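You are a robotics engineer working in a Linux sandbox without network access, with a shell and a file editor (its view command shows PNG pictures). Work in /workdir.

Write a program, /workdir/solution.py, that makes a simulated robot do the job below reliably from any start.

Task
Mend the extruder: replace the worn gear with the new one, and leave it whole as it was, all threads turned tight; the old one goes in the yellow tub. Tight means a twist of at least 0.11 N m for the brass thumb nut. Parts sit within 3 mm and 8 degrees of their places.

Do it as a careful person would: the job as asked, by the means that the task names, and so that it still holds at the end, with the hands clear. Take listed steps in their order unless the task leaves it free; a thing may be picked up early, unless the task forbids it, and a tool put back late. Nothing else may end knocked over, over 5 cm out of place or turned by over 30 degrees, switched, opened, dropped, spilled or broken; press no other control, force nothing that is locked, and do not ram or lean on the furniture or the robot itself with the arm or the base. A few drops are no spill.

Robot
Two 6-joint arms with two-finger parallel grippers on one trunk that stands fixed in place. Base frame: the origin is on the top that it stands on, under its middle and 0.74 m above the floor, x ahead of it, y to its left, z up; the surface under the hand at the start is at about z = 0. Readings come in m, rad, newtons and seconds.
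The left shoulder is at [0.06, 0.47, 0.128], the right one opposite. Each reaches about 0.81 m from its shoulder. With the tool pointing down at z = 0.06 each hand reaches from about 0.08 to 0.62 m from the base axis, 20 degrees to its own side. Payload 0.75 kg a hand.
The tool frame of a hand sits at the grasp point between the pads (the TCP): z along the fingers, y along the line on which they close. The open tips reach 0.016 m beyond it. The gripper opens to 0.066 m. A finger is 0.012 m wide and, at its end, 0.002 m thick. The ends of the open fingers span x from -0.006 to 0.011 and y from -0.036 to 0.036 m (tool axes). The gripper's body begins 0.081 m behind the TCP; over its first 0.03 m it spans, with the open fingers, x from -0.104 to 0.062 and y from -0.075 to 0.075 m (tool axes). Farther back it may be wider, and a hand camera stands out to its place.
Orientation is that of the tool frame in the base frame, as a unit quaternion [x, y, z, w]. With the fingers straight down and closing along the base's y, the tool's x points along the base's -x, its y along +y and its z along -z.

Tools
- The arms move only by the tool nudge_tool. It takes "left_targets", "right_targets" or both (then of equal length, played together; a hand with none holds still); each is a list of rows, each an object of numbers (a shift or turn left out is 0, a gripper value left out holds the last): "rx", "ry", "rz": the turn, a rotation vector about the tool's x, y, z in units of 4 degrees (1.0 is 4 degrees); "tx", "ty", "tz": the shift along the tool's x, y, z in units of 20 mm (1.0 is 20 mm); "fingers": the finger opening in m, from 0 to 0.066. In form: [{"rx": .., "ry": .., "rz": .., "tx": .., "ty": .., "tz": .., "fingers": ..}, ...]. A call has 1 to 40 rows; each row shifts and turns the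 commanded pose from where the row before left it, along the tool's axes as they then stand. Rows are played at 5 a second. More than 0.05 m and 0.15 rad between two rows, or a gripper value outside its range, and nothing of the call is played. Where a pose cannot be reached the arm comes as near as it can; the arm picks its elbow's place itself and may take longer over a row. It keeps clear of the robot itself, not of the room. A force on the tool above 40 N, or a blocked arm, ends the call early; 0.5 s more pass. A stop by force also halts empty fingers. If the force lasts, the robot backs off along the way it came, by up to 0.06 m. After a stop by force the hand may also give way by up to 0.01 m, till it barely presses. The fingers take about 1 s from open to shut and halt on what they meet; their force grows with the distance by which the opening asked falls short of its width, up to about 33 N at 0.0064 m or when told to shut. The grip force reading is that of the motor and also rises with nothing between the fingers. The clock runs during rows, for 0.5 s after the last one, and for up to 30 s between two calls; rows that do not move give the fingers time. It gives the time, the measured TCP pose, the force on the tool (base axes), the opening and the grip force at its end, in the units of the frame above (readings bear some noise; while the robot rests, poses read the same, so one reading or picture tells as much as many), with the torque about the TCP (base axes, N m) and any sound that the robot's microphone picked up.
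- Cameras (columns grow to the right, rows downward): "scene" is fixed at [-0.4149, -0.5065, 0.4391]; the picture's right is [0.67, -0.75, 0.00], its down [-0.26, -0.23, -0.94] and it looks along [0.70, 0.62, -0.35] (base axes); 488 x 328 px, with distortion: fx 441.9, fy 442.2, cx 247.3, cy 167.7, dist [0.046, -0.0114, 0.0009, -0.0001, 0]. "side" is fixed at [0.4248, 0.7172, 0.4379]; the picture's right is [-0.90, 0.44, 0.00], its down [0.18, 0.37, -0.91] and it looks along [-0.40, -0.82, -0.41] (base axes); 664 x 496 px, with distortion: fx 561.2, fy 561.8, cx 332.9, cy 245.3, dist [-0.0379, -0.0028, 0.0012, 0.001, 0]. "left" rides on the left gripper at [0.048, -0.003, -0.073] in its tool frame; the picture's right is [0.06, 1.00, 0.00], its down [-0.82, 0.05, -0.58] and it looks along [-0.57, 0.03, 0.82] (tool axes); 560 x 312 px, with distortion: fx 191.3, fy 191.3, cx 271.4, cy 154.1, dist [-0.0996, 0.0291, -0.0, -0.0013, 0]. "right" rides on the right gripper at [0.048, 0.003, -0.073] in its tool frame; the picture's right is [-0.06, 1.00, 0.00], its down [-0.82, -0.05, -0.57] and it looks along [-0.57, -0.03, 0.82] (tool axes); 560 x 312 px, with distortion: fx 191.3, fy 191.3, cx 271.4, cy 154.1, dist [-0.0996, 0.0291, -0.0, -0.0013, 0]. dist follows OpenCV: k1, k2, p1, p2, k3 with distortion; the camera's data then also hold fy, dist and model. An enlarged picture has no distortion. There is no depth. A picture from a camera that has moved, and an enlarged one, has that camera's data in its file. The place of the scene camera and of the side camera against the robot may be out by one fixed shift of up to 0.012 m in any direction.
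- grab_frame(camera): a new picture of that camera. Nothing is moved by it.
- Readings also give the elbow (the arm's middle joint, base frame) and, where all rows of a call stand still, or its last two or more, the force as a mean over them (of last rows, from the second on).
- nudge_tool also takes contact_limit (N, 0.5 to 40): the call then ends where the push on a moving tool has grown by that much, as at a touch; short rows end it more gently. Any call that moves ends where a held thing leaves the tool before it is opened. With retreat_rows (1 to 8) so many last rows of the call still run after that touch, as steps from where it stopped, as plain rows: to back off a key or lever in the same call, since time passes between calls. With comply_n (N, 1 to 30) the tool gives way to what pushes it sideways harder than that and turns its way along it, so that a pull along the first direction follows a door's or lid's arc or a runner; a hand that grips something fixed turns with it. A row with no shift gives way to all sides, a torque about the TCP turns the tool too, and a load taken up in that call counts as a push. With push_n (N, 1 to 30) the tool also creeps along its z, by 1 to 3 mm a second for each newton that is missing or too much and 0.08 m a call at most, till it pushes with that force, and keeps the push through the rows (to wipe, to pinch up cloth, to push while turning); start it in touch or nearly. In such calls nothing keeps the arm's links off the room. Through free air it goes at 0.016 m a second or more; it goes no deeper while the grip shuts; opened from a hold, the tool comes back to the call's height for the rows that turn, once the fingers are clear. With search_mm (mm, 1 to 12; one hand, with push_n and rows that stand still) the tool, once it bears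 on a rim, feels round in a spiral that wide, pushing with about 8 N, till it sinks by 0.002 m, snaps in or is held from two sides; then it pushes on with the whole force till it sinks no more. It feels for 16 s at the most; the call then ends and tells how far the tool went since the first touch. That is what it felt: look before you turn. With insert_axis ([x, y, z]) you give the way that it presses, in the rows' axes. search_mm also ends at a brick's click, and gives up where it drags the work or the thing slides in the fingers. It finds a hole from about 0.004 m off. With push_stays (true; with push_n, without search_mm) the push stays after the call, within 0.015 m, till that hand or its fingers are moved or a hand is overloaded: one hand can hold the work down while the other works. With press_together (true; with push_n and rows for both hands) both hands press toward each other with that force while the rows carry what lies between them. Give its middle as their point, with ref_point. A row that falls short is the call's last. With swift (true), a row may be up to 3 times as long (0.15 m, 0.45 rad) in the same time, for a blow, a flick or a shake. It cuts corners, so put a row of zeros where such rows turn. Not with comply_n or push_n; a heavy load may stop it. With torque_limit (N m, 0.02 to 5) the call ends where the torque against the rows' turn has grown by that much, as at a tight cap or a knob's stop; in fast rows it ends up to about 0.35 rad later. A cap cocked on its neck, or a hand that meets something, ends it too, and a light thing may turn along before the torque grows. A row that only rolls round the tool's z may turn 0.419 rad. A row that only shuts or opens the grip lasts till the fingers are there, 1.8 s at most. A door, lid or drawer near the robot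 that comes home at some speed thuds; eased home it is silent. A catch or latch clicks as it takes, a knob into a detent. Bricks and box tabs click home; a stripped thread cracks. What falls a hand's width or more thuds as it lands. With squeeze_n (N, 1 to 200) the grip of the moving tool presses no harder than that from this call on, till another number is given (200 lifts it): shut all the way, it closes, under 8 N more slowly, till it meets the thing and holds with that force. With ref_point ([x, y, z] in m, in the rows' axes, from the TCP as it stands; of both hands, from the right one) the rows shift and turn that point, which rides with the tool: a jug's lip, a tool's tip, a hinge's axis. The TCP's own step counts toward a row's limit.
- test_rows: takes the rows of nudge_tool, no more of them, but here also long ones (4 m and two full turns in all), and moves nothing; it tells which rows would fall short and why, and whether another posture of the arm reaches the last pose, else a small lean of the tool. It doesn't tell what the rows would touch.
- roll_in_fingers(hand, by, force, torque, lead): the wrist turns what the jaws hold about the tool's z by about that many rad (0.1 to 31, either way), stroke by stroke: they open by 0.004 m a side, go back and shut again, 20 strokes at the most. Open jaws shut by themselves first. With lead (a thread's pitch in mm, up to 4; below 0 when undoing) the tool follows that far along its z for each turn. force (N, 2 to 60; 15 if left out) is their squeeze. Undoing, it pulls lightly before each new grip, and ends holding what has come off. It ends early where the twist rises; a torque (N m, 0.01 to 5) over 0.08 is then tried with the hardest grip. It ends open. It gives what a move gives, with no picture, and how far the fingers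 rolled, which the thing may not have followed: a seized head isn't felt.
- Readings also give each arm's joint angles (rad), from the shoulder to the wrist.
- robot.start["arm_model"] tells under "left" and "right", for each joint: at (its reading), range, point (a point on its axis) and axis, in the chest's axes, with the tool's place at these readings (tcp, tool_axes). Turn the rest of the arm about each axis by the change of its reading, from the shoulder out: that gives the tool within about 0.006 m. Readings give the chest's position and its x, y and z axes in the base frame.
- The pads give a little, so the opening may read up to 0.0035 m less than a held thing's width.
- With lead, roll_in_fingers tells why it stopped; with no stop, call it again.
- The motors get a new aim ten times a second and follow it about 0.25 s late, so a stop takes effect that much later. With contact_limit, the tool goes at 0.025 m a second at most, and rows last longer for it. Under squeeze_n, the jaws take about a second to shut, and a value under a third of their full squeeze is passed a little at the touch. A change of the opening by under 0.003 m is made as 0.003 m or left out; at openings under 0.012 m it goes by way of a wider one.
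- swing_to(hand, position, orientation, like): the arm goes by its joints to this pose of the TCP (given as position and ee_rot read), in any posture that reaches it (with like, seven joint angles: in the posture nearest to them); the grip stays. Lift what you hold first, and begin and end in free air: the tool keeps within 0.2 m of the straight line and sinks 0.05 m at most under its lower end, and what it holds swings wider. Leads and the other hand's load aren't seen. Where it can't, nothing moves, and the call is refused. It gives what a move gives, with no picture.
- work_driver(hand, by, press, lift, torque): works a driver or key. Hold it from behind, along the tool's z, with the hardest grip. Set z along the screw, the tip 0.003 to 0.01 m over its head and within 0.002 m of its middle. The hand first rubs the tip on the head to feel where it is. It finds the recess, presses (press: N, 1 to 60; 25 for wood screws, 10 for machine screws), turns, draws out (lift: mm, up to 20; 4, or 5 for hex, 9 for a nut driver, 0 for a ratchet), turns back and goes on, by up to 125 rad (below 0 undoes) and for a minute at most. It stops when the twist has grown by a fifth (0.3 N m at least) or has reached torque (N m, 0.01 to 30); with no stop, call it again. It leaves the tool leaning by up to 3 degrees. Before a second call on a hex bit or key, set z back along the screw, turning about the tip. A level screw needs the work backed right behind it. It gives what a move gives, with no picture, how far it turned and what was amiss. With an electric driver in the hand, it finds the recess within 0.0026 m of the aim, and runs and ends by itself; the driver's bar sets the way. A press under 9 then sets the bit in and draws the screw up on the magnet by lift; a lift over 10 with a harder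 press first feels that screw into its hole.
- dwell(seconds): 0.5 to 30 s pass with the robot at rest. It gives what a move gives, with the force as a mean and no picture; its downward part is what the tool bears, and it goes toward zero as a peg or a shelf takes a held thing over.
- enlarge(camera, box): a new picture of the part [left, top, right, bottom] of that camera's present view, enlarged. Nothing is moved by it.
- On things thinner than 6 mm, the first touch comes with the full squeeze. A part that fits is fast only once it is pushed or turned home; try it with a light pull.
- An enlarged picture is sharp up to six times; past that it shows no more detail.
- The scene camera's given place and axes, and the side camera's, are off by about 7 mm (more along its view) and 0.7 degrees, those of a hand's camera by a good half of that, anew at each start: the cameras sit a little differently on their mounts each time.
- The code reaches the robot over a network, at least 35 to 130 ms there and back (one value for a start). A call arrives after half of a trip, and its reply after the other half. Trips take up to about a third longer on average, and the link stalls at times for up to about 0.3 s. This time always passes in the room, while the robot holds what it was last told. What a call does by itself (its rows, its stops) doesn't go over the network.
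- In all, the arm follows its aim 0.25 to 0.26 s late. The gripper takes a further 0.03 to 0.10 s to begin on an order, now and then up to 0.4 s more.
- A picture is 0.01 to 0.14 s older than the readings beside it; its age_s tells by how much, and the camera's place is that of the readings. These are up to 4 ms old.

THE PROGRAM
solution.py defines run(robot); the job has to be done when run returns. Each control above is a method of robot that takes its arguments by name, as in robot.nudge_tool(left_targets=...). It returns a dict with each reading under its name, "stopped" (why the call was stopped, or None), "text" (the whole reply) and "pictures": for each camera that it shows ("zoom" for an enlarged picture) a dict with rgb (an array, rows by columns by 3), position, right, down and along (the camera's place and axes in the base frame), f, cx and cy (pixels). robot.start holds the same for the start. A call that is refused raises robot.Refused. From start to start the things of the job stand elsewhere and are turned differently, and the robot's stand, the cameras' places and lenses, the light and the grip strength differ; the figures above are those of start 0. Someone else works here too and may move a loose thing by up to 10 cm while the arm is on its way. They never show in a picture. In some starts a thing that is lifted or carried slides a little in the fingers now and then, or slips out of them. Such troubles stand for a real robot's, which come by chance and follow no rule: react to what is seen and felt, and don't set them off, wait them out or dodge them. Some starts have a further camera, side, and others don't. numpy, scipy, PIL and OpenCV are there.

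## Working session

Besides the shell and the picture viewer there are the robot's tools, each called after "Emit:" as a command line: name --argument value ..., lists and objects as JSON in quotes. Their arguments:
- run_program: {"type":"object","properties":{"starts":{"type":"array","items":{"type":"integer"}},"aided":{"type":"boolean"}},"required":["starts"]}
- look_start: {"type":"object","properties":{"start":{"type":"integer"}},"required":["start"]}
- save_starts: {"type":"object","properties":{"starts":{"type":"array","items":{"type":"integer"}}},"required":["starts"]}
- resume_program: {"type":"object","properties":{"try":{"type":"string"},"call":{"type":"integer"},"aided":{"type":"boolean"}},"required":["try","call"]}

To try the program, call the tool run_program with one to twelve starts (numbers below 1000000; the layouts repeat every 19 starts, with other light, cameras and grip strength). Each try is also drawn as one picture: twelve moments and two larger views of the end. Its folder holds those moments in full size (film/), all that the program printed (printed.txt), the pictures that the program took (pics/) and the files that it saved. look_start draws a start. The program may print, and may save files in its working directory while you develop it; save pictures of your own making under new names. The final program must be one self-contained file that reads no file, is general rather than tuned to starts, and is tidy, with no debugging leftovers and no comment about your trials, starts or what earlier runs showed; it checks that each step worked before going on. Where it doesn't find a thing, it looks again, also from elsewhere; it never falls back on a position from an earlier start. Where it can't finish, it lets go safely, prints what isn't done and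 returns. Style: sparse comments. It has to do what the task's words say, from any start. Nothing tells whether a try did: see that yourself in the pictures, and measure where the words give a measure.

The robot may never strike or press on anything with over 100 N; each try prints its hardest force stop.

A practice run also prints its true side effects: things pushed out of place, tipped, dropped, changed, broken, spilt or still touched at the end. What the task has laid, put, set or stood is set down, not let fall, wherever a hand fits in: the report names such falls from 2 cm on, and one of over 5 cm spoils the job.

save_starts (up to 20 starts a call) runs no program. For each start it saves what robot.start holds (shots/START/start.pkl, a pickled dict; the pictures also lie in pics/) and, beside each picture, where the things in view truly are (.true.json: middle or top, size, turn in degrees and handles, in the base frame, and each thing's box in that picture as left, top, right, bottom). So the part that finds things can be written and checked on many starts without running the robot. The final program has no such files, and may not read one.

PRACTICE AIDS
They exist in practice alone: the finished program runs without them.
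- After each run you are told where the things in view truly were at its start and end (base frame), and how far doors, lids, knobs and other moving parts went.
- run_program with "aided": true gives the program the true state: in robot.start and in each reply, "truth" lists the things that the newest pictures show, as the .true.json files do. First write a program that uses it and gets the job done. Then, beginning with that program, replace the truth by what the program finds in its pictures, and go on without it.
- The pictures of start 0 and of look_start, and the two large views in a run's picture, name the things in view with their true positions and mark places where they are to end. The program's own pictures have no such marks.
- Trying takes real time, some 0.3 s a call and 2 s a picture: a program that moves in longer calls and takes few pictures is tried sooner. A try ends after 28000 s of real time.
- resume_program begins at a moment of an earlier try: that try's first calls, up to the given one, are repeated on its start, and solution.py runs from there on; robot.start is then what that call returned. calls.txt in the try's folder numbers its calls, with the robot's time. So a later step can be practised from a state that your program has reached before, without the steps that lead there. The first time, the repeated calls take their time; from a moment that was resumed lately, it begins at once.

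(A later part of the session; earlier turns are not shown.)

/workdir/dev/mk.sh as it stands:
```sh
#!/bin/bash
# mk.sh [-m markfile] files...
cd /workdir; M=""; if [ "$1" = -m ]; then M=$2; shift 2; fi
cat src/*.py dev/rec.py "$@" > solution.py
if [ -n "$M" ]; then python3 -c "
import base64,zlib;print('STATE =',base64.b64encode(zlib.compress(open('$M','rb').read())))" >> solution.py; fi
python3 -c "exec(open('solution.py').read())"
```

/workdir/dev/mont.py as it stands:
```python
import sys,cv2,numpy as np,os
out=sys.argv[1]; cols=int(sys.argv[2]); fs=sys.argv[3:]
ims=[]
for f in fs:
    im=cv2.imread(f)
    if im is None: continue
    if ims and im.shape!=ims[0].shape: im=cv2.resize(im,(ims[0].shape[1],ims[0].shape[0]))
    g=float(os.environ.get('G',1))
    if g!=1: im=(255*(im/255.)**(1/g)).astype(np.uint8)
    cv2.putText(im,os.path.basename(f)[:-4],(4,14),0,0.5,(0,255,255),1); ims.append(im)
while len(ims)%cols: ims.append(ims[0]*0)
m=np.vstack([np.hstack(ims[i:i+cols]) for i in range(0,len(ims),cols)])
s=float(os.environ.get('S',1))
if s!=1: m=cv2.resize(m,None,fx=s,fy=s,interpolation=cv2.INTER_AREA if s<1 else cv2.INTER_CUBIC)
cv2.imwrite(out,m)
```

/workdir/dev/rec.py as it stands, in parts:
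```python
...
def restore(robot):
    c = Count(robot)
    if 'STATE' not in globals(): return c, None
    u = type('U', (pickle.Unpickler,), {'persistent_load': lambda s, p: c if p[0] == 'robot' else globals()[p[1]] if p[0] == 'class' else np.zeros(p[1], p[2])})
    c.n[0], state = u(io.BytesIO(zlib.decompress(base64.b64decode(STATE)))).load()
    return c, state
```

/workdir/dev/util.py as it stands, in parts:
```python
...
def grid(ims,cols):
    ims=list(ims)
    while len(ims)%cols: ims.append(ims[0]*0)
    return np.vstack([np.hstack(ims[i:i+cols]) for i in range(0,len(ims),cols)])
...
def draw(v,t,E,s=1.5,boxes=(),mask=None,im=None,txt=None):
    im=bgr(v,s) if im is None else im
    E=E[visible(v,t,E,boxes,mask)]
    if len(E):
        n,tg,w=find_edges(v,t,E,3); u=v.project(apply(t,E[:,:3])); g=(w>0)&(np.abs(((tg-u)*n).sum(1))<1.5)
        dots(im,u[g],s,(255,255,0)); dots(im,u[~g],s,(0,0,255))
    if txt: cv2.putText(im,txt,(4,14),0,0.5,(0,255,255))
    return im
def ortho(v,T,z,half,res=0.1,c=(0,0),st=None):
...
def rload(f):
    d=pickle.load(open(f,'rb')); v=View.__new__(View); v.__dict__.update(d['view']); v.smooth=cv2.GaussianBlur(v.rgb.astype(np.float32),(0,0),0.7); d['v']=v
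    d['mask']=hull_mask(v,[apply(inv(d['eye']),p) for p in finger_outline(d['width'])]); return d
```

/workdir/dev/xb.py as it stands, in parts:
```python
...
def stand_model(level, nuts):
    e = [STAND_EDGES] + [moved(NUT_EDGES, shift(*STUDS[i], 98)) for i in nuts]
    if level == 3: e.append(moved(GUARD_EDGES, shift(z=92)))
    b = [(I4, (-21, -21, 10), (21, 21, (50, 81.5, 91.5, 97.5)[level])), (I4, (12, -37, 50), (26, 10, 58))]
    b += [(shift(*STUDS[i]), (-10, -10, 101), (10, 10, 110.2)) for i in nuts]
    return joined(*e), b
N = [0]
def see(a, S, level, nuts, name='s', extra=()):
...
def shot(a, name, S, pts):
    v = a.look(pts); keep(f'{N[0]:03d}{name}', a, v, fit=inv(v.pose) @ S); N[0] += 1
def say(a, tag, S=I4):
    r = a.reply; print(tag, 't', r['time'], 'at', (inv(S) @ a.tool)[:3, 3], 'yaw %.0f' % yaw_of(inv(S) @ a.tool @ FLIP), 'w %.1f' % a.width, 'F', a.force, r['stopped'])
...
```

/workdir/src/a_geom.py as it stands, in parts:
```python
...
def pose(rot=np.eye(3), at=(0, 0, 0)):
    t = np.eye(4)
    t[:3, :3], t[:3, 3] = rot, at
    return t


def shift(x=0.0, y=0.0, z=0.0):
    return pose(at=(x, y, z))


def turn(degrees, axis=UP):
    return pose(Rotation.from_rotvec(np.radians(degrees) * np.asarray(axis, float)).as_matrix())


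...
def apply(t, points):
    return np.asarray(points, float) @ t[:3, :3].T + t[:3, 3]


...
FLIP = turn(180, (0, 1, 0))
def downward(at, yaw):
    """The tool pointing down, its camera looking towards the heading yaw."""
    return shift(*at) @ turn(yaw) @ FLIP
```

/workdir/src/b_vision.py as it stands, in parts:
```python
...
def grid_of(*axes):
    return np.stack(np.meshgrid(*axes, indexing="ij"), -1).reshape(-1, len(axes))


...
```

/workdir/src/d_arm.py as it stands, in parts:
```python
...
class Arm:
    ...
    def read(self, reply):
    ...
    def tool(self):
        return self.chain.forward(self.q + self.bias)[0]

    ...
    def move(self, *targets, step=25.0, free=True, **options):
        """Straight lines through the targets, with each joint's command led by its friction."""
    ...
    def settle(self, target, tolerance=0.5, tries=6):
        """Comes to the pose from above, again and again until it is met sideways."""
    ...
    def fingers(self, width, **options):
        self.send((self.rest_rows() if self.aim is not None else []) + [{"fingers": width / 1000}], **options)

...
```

View /workdir/pics/m.png

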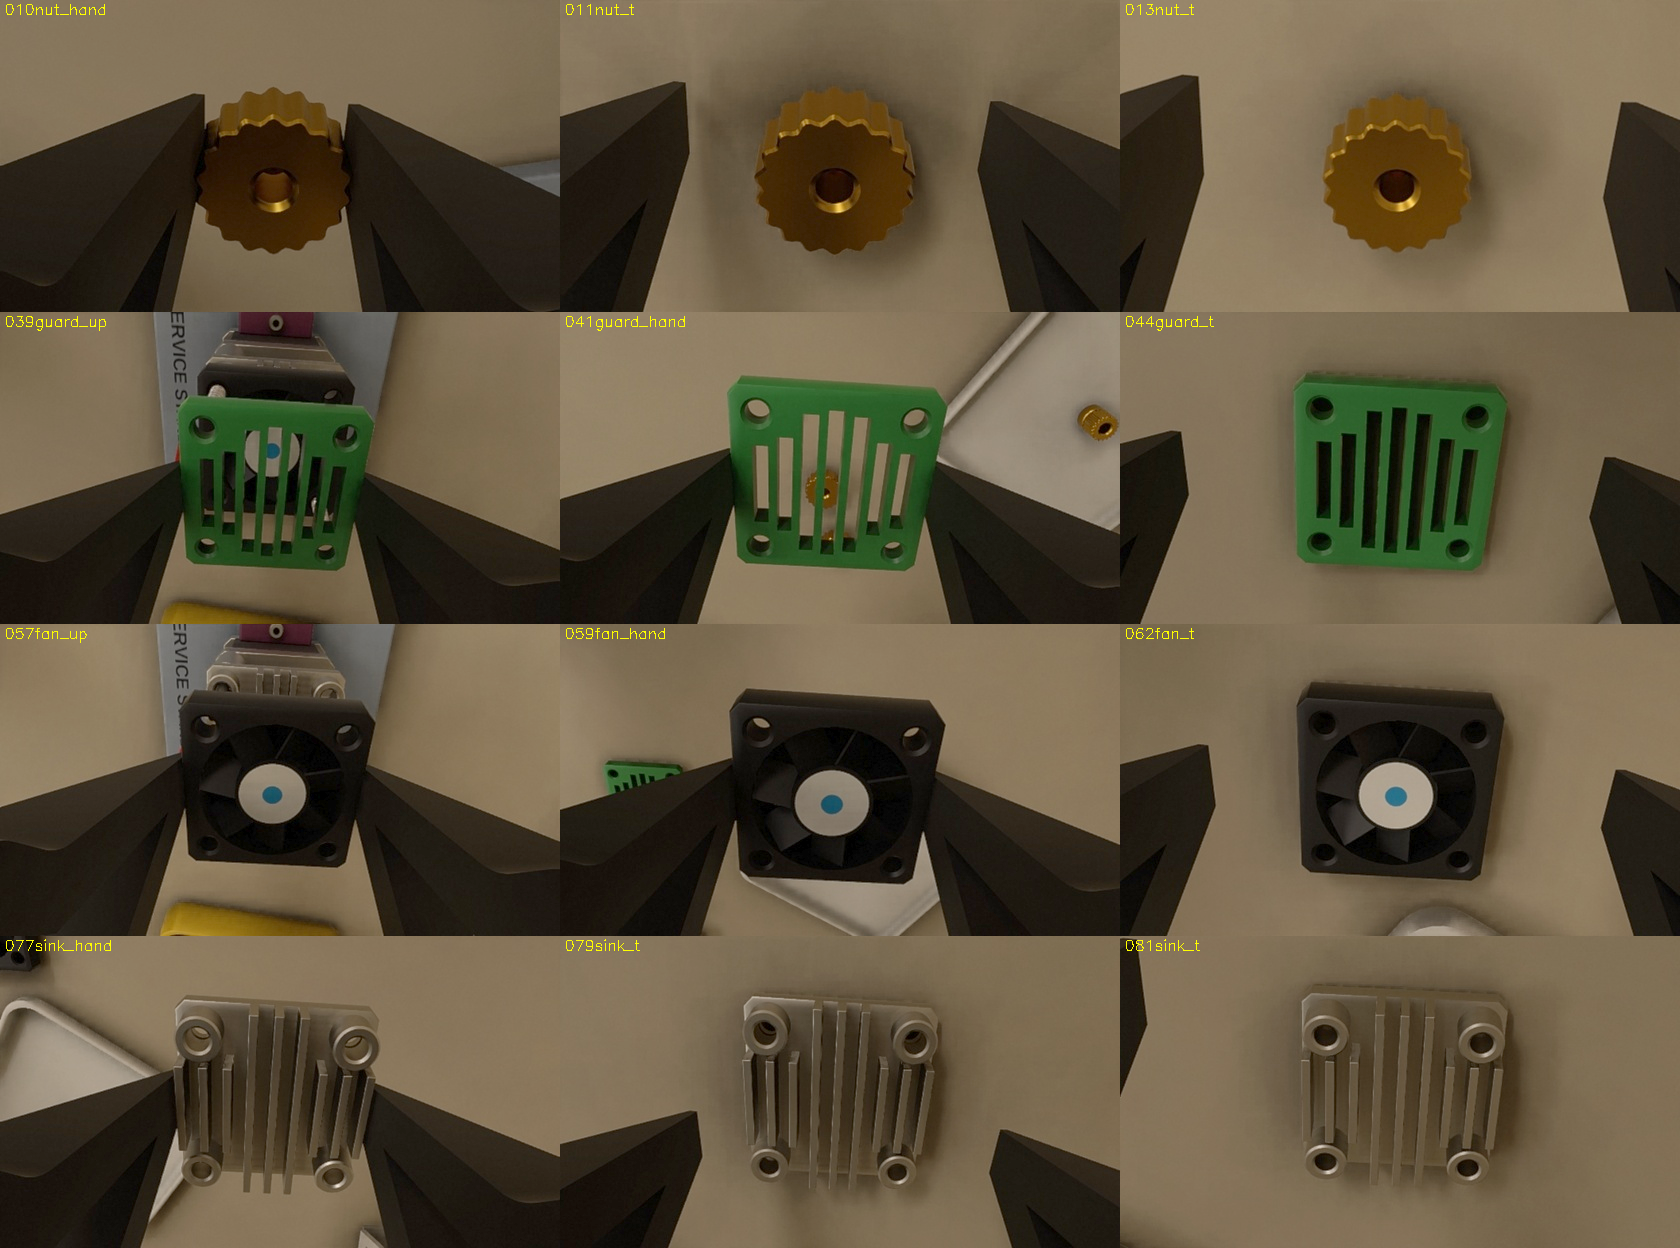

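```bash
cd /workdir; cat > dev/o1.py <<'E'
exec(open('dev/util.py').read())
R='runs/015_start7/'
ims=[]
for f,z in (('071sink_on',82),('069sink_on',82),('053fan_on',92),('089gear_on',68),('085gear_on',68),('087gear_on',68)):
    d=rload(R+f+'.pkl'); ims.append(ortho(d['v'],d['fit'],z,26,0.095))
cv2.imwrite('pics/m.png',grid(ims,3))
E
python3 dev/o1.py
```

```text
(no output)
```

View /workdir/pics/m.png

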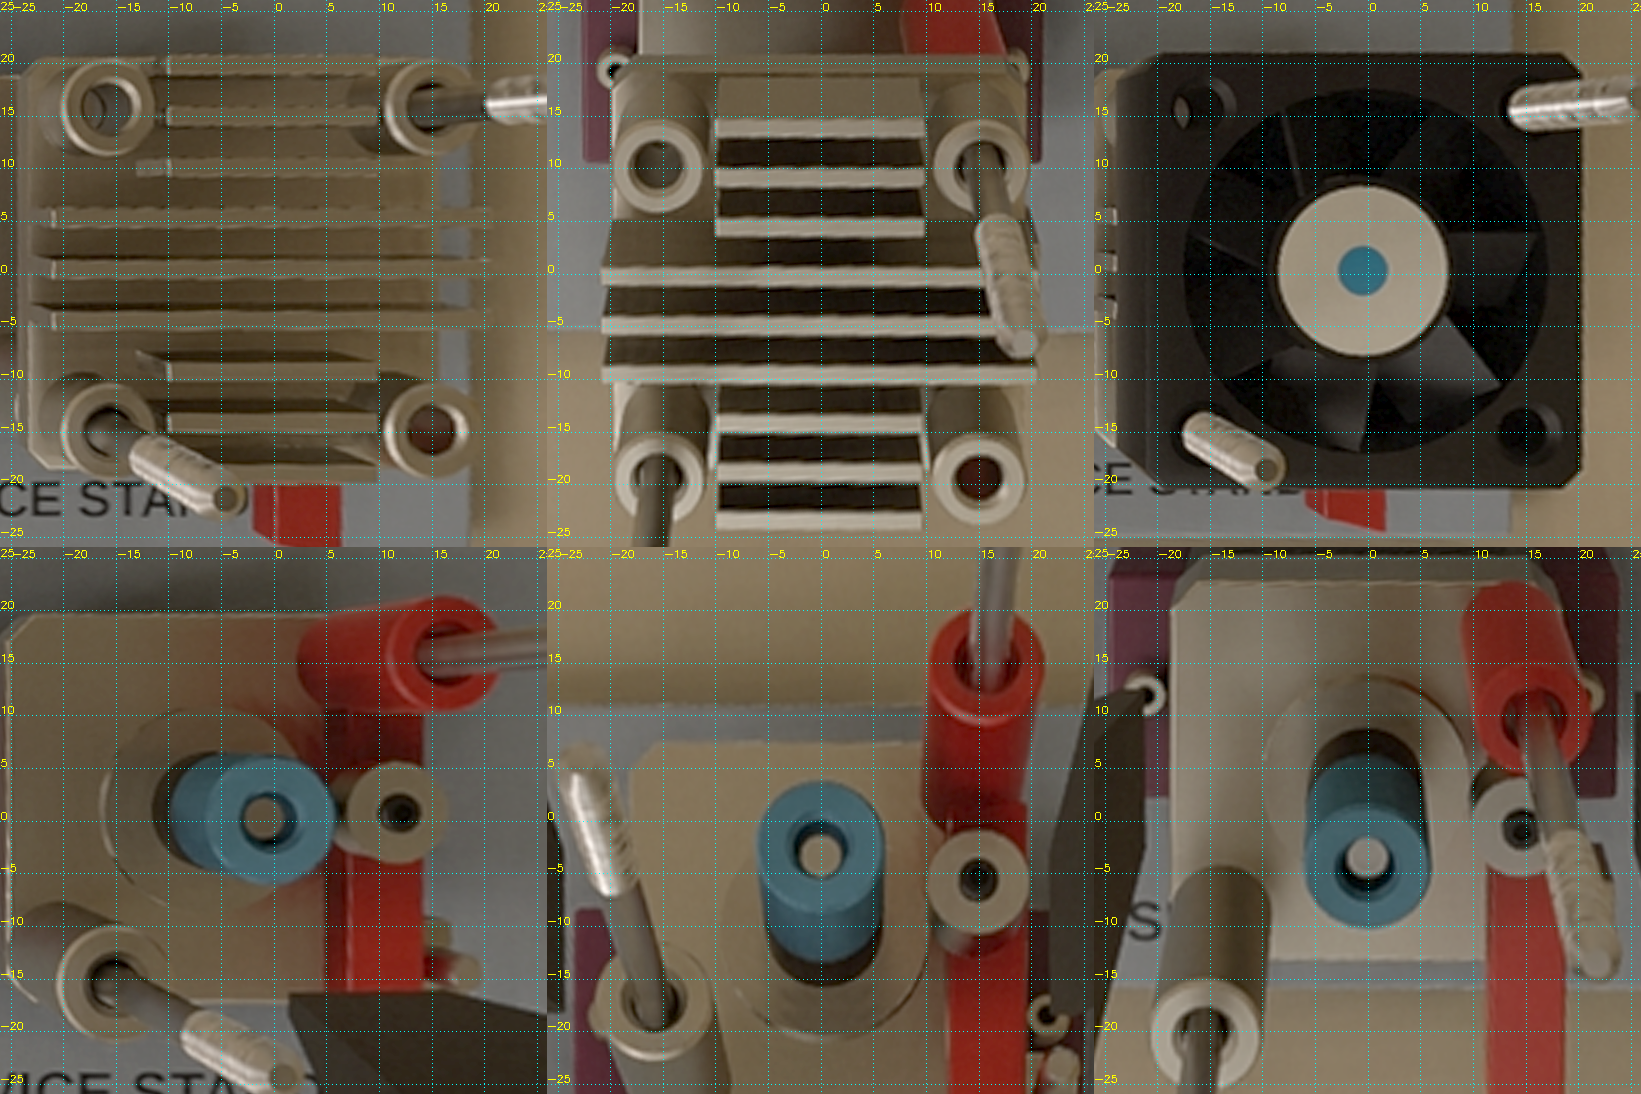

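```bash
cd /workdir; cat > dev/o2.py <<'E'
exec(open('dev/util.py').read()); exec(open('dev/xb.py').read())
R='runs/015_start7/'
ims=[]
for f in ('064s','066s','068s','070s','072s','073s','076s','084s','090s'):
    d=rload(R+f+'.pkl'); E,B=stand_model(d['level'],d['nuts']); ims.append(draw(d['v'],d['fit'],E,1,B,d['mask'],txt=f+' %.2f'%d['share']))
    S=d['v'].pose@d['fit']; print(f,S[:3,3],np.degrees(S[:2,2]),apply(S,(0,0,106)),d['bias']*1000)
cv2.imwrite('pics/m.png',grid(ims,3))
E
python3 dev/o2.py
```

```text
064s [221.71  15.59  -0.51] [-0.3  0.1] [221.15  15.77 105.49] [  0.89   3.69  -4.42 -64.17 -15.35 -46.71]
066s [223.31  16.69  -0.09] [ 1.05 -0.07] [225.25  16.56 105.89] [  0.9    4.29  -4.82 -64.03 -15.45 -45.33]
068s [223.01  15.61   1.22] [2.8  0.76] [228.18  17.02 107.08] [  0.92   4.7   -5.34 -64.53 -15.53 -44.45]
070s [222.6   15.63   0.41] [-0.37  0.08] [221.92  15.77 106.41] [  0.92   4.11  -4.93 -65.97 -15.57 -43.05]
072s [222.62  15.69   0.55] [-0.44  0.16] [221.81  15.99 106.55] [  0.92   4.44  -4.69 -65.82 -16.04 -42.9 ]
073s [221.91  15.47   0.37] [-0.33  0.2 ] [221.31  15.83 106.37] [  0.92   4.57  -4.63 -65.65 -16.1  -43.28]
076s [222.48  15.55   0.  ] [-0.46  0.02] [221.63  15.59 106.  ] [  0.92   4.64  -4.88 -65.51 -15.78 -43.8 ]
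084s [223.46  16.6    0.03] [0.96 0.05] [225.24  16.69 106.02] [  0.92   4.9   -5.03 -65.2  -15.76 -43.7 ]
090s [222.56  15.56   0.76] [-0.47  0.09] [221.7   15.74 106.76] [  0.93   4.93  -4.68 -66.69 -16.27 -42.08]
```

View /workdir/pics/m.png

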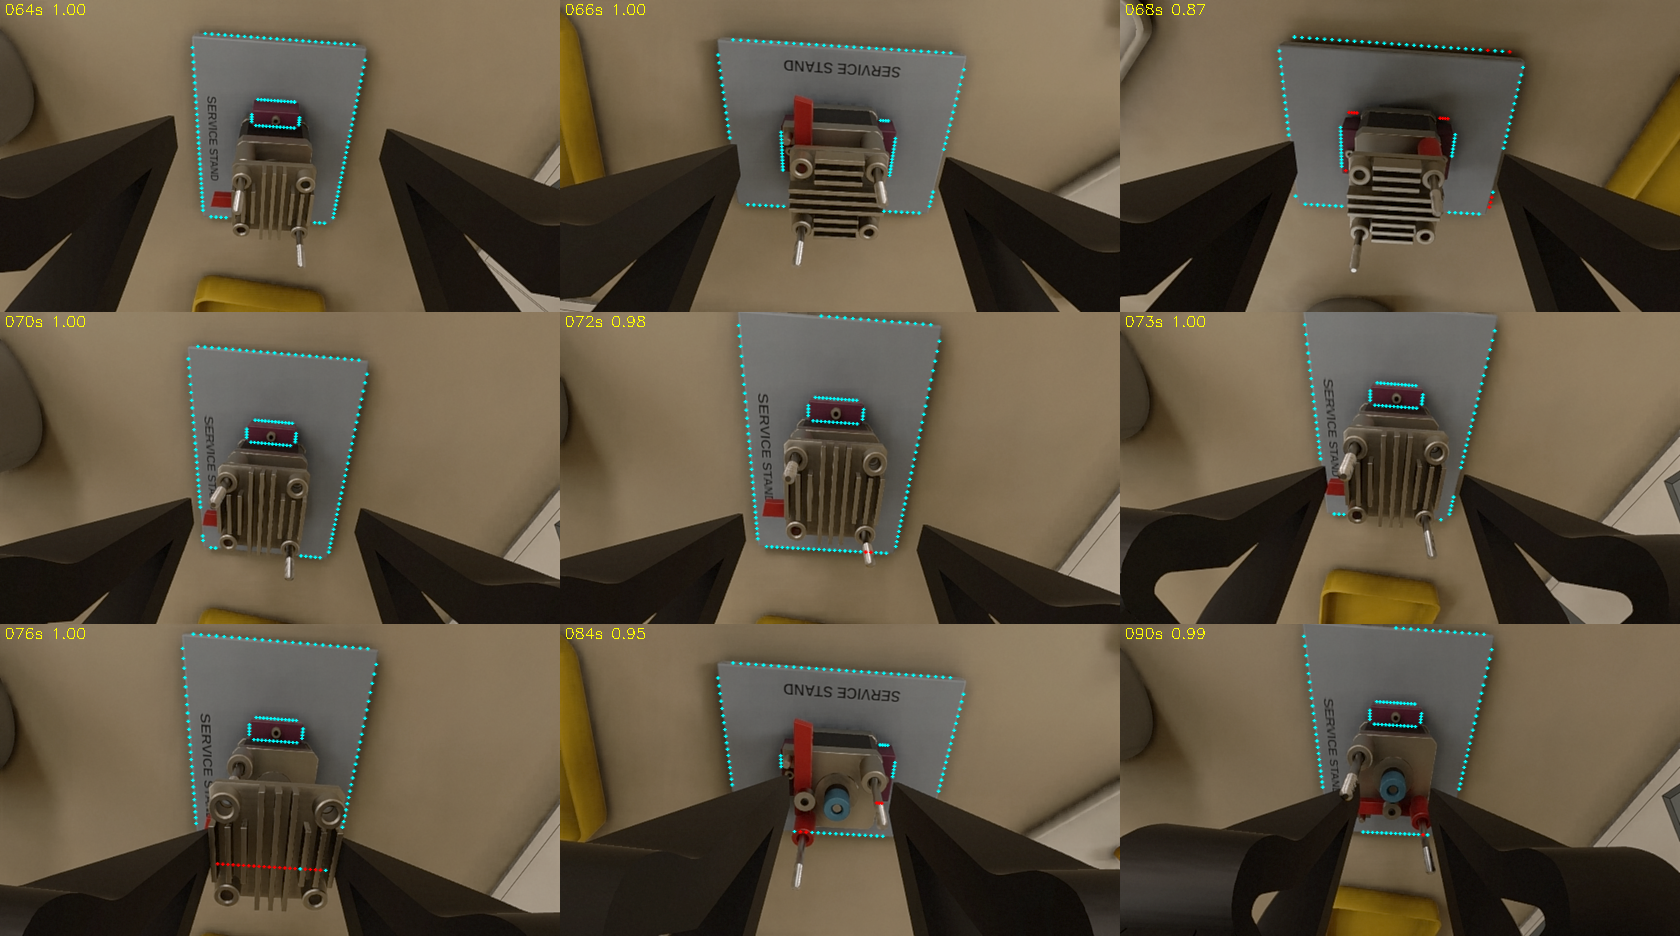

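```bash
cd /workdir; ls runs/015_start7/*.bin; cat > dev/x6.py <<'E'
def run(robot):
    robot, (a, b, S, S0, H) = restore(robot); N[0] = 100
    a.read(robot.start)
    G = lambda x, y, z, back=0, h=H: S @ shift(x, y, z) @ turn(h) @ shift(-back) @ FLIP
    cube = lambda h, z0, z1: grid_of([-h, h], [-h, h], [z0, z1])
    def setdown(name, xy, zt, half, height, op):
        T = downward((*xy, 150), -90); a.move(T); shot(a, name + '_hand', a.tool @ FLIP @ shift(0, 0, -zt), apply(a.tool, cube(half + 6, zt - height, zt)))
        T[2, 3] = zt + 10; a.move(T); T[2, 3] = zt - 3; a.move(T, step=3, free=False); say(a, 'set ' + name)
        P = a.tool @ FLIP @ shift(0, 0, -zt); a.fingers(op); box = apply(P, cube(half + 6, 0, height)); shot(a, name + '_t', P, box)
        for dz, back in ((20, 0), (45, 20), (80, 60)):
            a.move(shift(z=dz) @ P @ shift(-back, 0, zt) @ FLIP); shot(a, name + '_t', P, box)
        T = a.tool.copy(); T[2, 3] = 150; a.move(T)
    S = see(a, S, 0, [])
    a.fingers(24); a.move(G(0, 0, 135, -3, 30)); a.move(G(0, 0, 100, -3, 30)); a.settle(G(0, 0, 90, -3, 30), 0.8, 5)
    shot(a, 'g', S, apply(S, cube(28, 50, 72))); a.move(G(0, 0, 76, -3, 30), step=4); say(a, 'at', S); shot(a, 'g', S, apply(S, cube(28, 50, 72)))
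    a.fingers(0); say(a, 'grip', S); shot(a, 'g', S, apply(S, cube(14, 50, 72)))
    a.move(shift(z=20) @ a.tool, step=3, free=False); say(a, 'up', S); shot(a, 'g', S, apply(S, cube(22, 50, 90)))
    a.move(shift(z=45) @ a.tool, step=8); a.move(G(0, 0, 150))
    setdown('worn', (330, 250), 24, 6, 16, 26)
    a.fingers(60)
    for back, z, h in ((60, 150, 0), (10, 135, 0), (10, 135, 30), (30, 135, 90), (30, 135, 0), (30, 135, -90), (30, 135, 0)):
        a.move(G(0, 0, z, back, h)); S1 = see(a, S, 0, []); shot(a, 'bare', S1, apply(S1, cube(26, 50, 106)))
    D = shift(231, 233, 4)
    for back, z in ((80, 150), (30, 90), (5, 50)):
        a.move(D @ turn(-90) @ shift(-back, 0, z) @ FLIP); shot(a, 'dish', D, apply(D, cube(75, 0, 16))); shot(a, 'new', D, apply(D, cube(16, 0, 16)))
E
dev/mk.sh -m runs/015_start7/mark_open_*.bin dev/xb.py dev/x6.py; tail -5 runs/015_start7/calls.txt
```

```text
runs/015_start7/mark_nonuts_137.bin
runs/015_start7/mark_open_263.bin
263 384.9 s enlarge
264 386.4 s nudge_tool
265 387.9 s nudge_tool
266 388.0 s enlarge
267 388.2 s enlarge
```

Emit:
resume_program --try "015_start7" --call 263 --aided true

```text
start 7: the program ran to its end; ended at 446 s after 59 calls; force stops 0; side effects: none; picture: runs/016_start7/film.png
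truly, at the start (base frame, m): extruder motor middle [0.206, 0.009, 0.053], turned -80.0 degrees; idler lever middle [0.201, -0.008, 0.06], turned -80.0 degrees; aluminium spacer middle [0.188, 0.022, 0.06], turned -80.0 degrees; heat sink middle [0.206, 0.009, 0.076], turned -80.0 degrees; cooling fan middle [0.206, 0.009, 0.087], turned -80.0 degrees; fan guard middle [0.206, 0.009, 0.095], turned -80.0 degrees; new gear middle [0.219, 0.229, 0.012], turned -123.0 degrees; brass thumb nut middle [0.188, 0.022, 0.104], turned -80.0 degrees; brass thumb nut middle [0.224, -0.003, 0.104], turned -80.0 degrees; worn gear middle [0.206, 0.009, 0.06], turned -80.0 degrees; yellow tub top [0.24, -0.193, 0.004], turned -87.0 degrees; yellow tub middle [0.24, -0.193, 0.015], turned -87.0 degrees; extruder leaflet middle [0.5, -0.042, 0.133], turned -87.0 degrees; spare part dish middle [0.219, 0.229, 0.006], turned -123.0 degrees; teal t-shirt middle [0.407, -0.502, 0.048], its own corners (two of the hem, then the upper outer ends) [[0.313, -0.511, 0.007], [0.417, -0.484, 0.006], [0.326, -0.632, 0.016], [0.338, -0.443, 0.005]], the middle of its top edge [0.517, -0.535, 0.009], 12% lying open; wash basket middle [0.415, -0.525, 0.043], turned -90.0 degrees
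truly, at the end (base frame, m): extruder motor middle [0.207, 0.01, 0.053], turned -78.0 degrees; idler lever middle [0.203, -0.006, 0.06], turned -78.0 degrees; aluminium spacer middle [0.189, 0.022, 0.06], turned -78.0 degrees; heat sink middle [0.324, 0.325, 0.006], turned -91.0 degrees; cooling fan middle [0.193, 0.342, 0.005], turned -91.0 degrees; fan guard middle [0.09, 0.259, 0.003], turned -91.0 degrees; new gear middle [0.219, 0.229, 0.012], turned -123.0 degrees; brass thumb nut middle [0.09, 0.185, 0.007], turned -113.0 degrees; brass thumb nut middle [0.098, 0.147, 0.007], turned -117.0 degrees; worn gear middle [0.323, 0.244, 0.008], turned -122.0 degrees; yellow tub top [0.24, -0.193, 0.004], turned -87.0 degrees; spare part dish middle [0.219, 0.229, 0.006], turned -123.0 degrees; yellow tub middle [0.24, -0.193, 0.015], turned -87.0 degrees; teal t-shirt middle [0.407, -0.502, 0.048], its own corners (two of the hem, then the upper outer ends) [[0.313, -0.511, 0.007], [0.417, -0.484, 0.006], [0.326, -0.632, 0.016], [0.338, -0.443, 0.005]], the middle of its top edge [0.517, -0.535, 0.009], 12% lying open; wash basket middle [0.415, -0.525, 0.043], turned -90.0 degrees; extruder leaflet middle [0.5, -0.042, 0.133], turned -87.0 degrees
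at t 393.8 at [ 2.97  1.3  76.26] yaw 30 w 24.5 F [ 0.  -2.4  3.7] None
grip t 395.2 at [ 2.    1.11 75.55] yaw 30 w 11.2 F [-2.3  6.  -0.1] None
up t 397.5 at [ 1.33  1.13 91.95] yaw 30 w 11.2 F [ 0.4  0.4 -5.4] None
set worn t 408.0 at [331.87 249.75  22.75] yaw -90 w 11.2 F [ 0.7  0.  11.5] None
```

```bash
cd /workdir; R=$(ls -d runs/*|tail -1); G=1.35 S=0.8 python3 dev/mont.py pics/m.png 4 $R/*[0-9]g.jpg $R/*worn_hand.jpg $(ls $R/*worn_t.jpg | sed -n '2p;4p') $(ls $R/*bare.jpg | sed -n '1p;2p;4p') $R/*dish.jpg $R/*new.jpg
```

```text
(no output)
```

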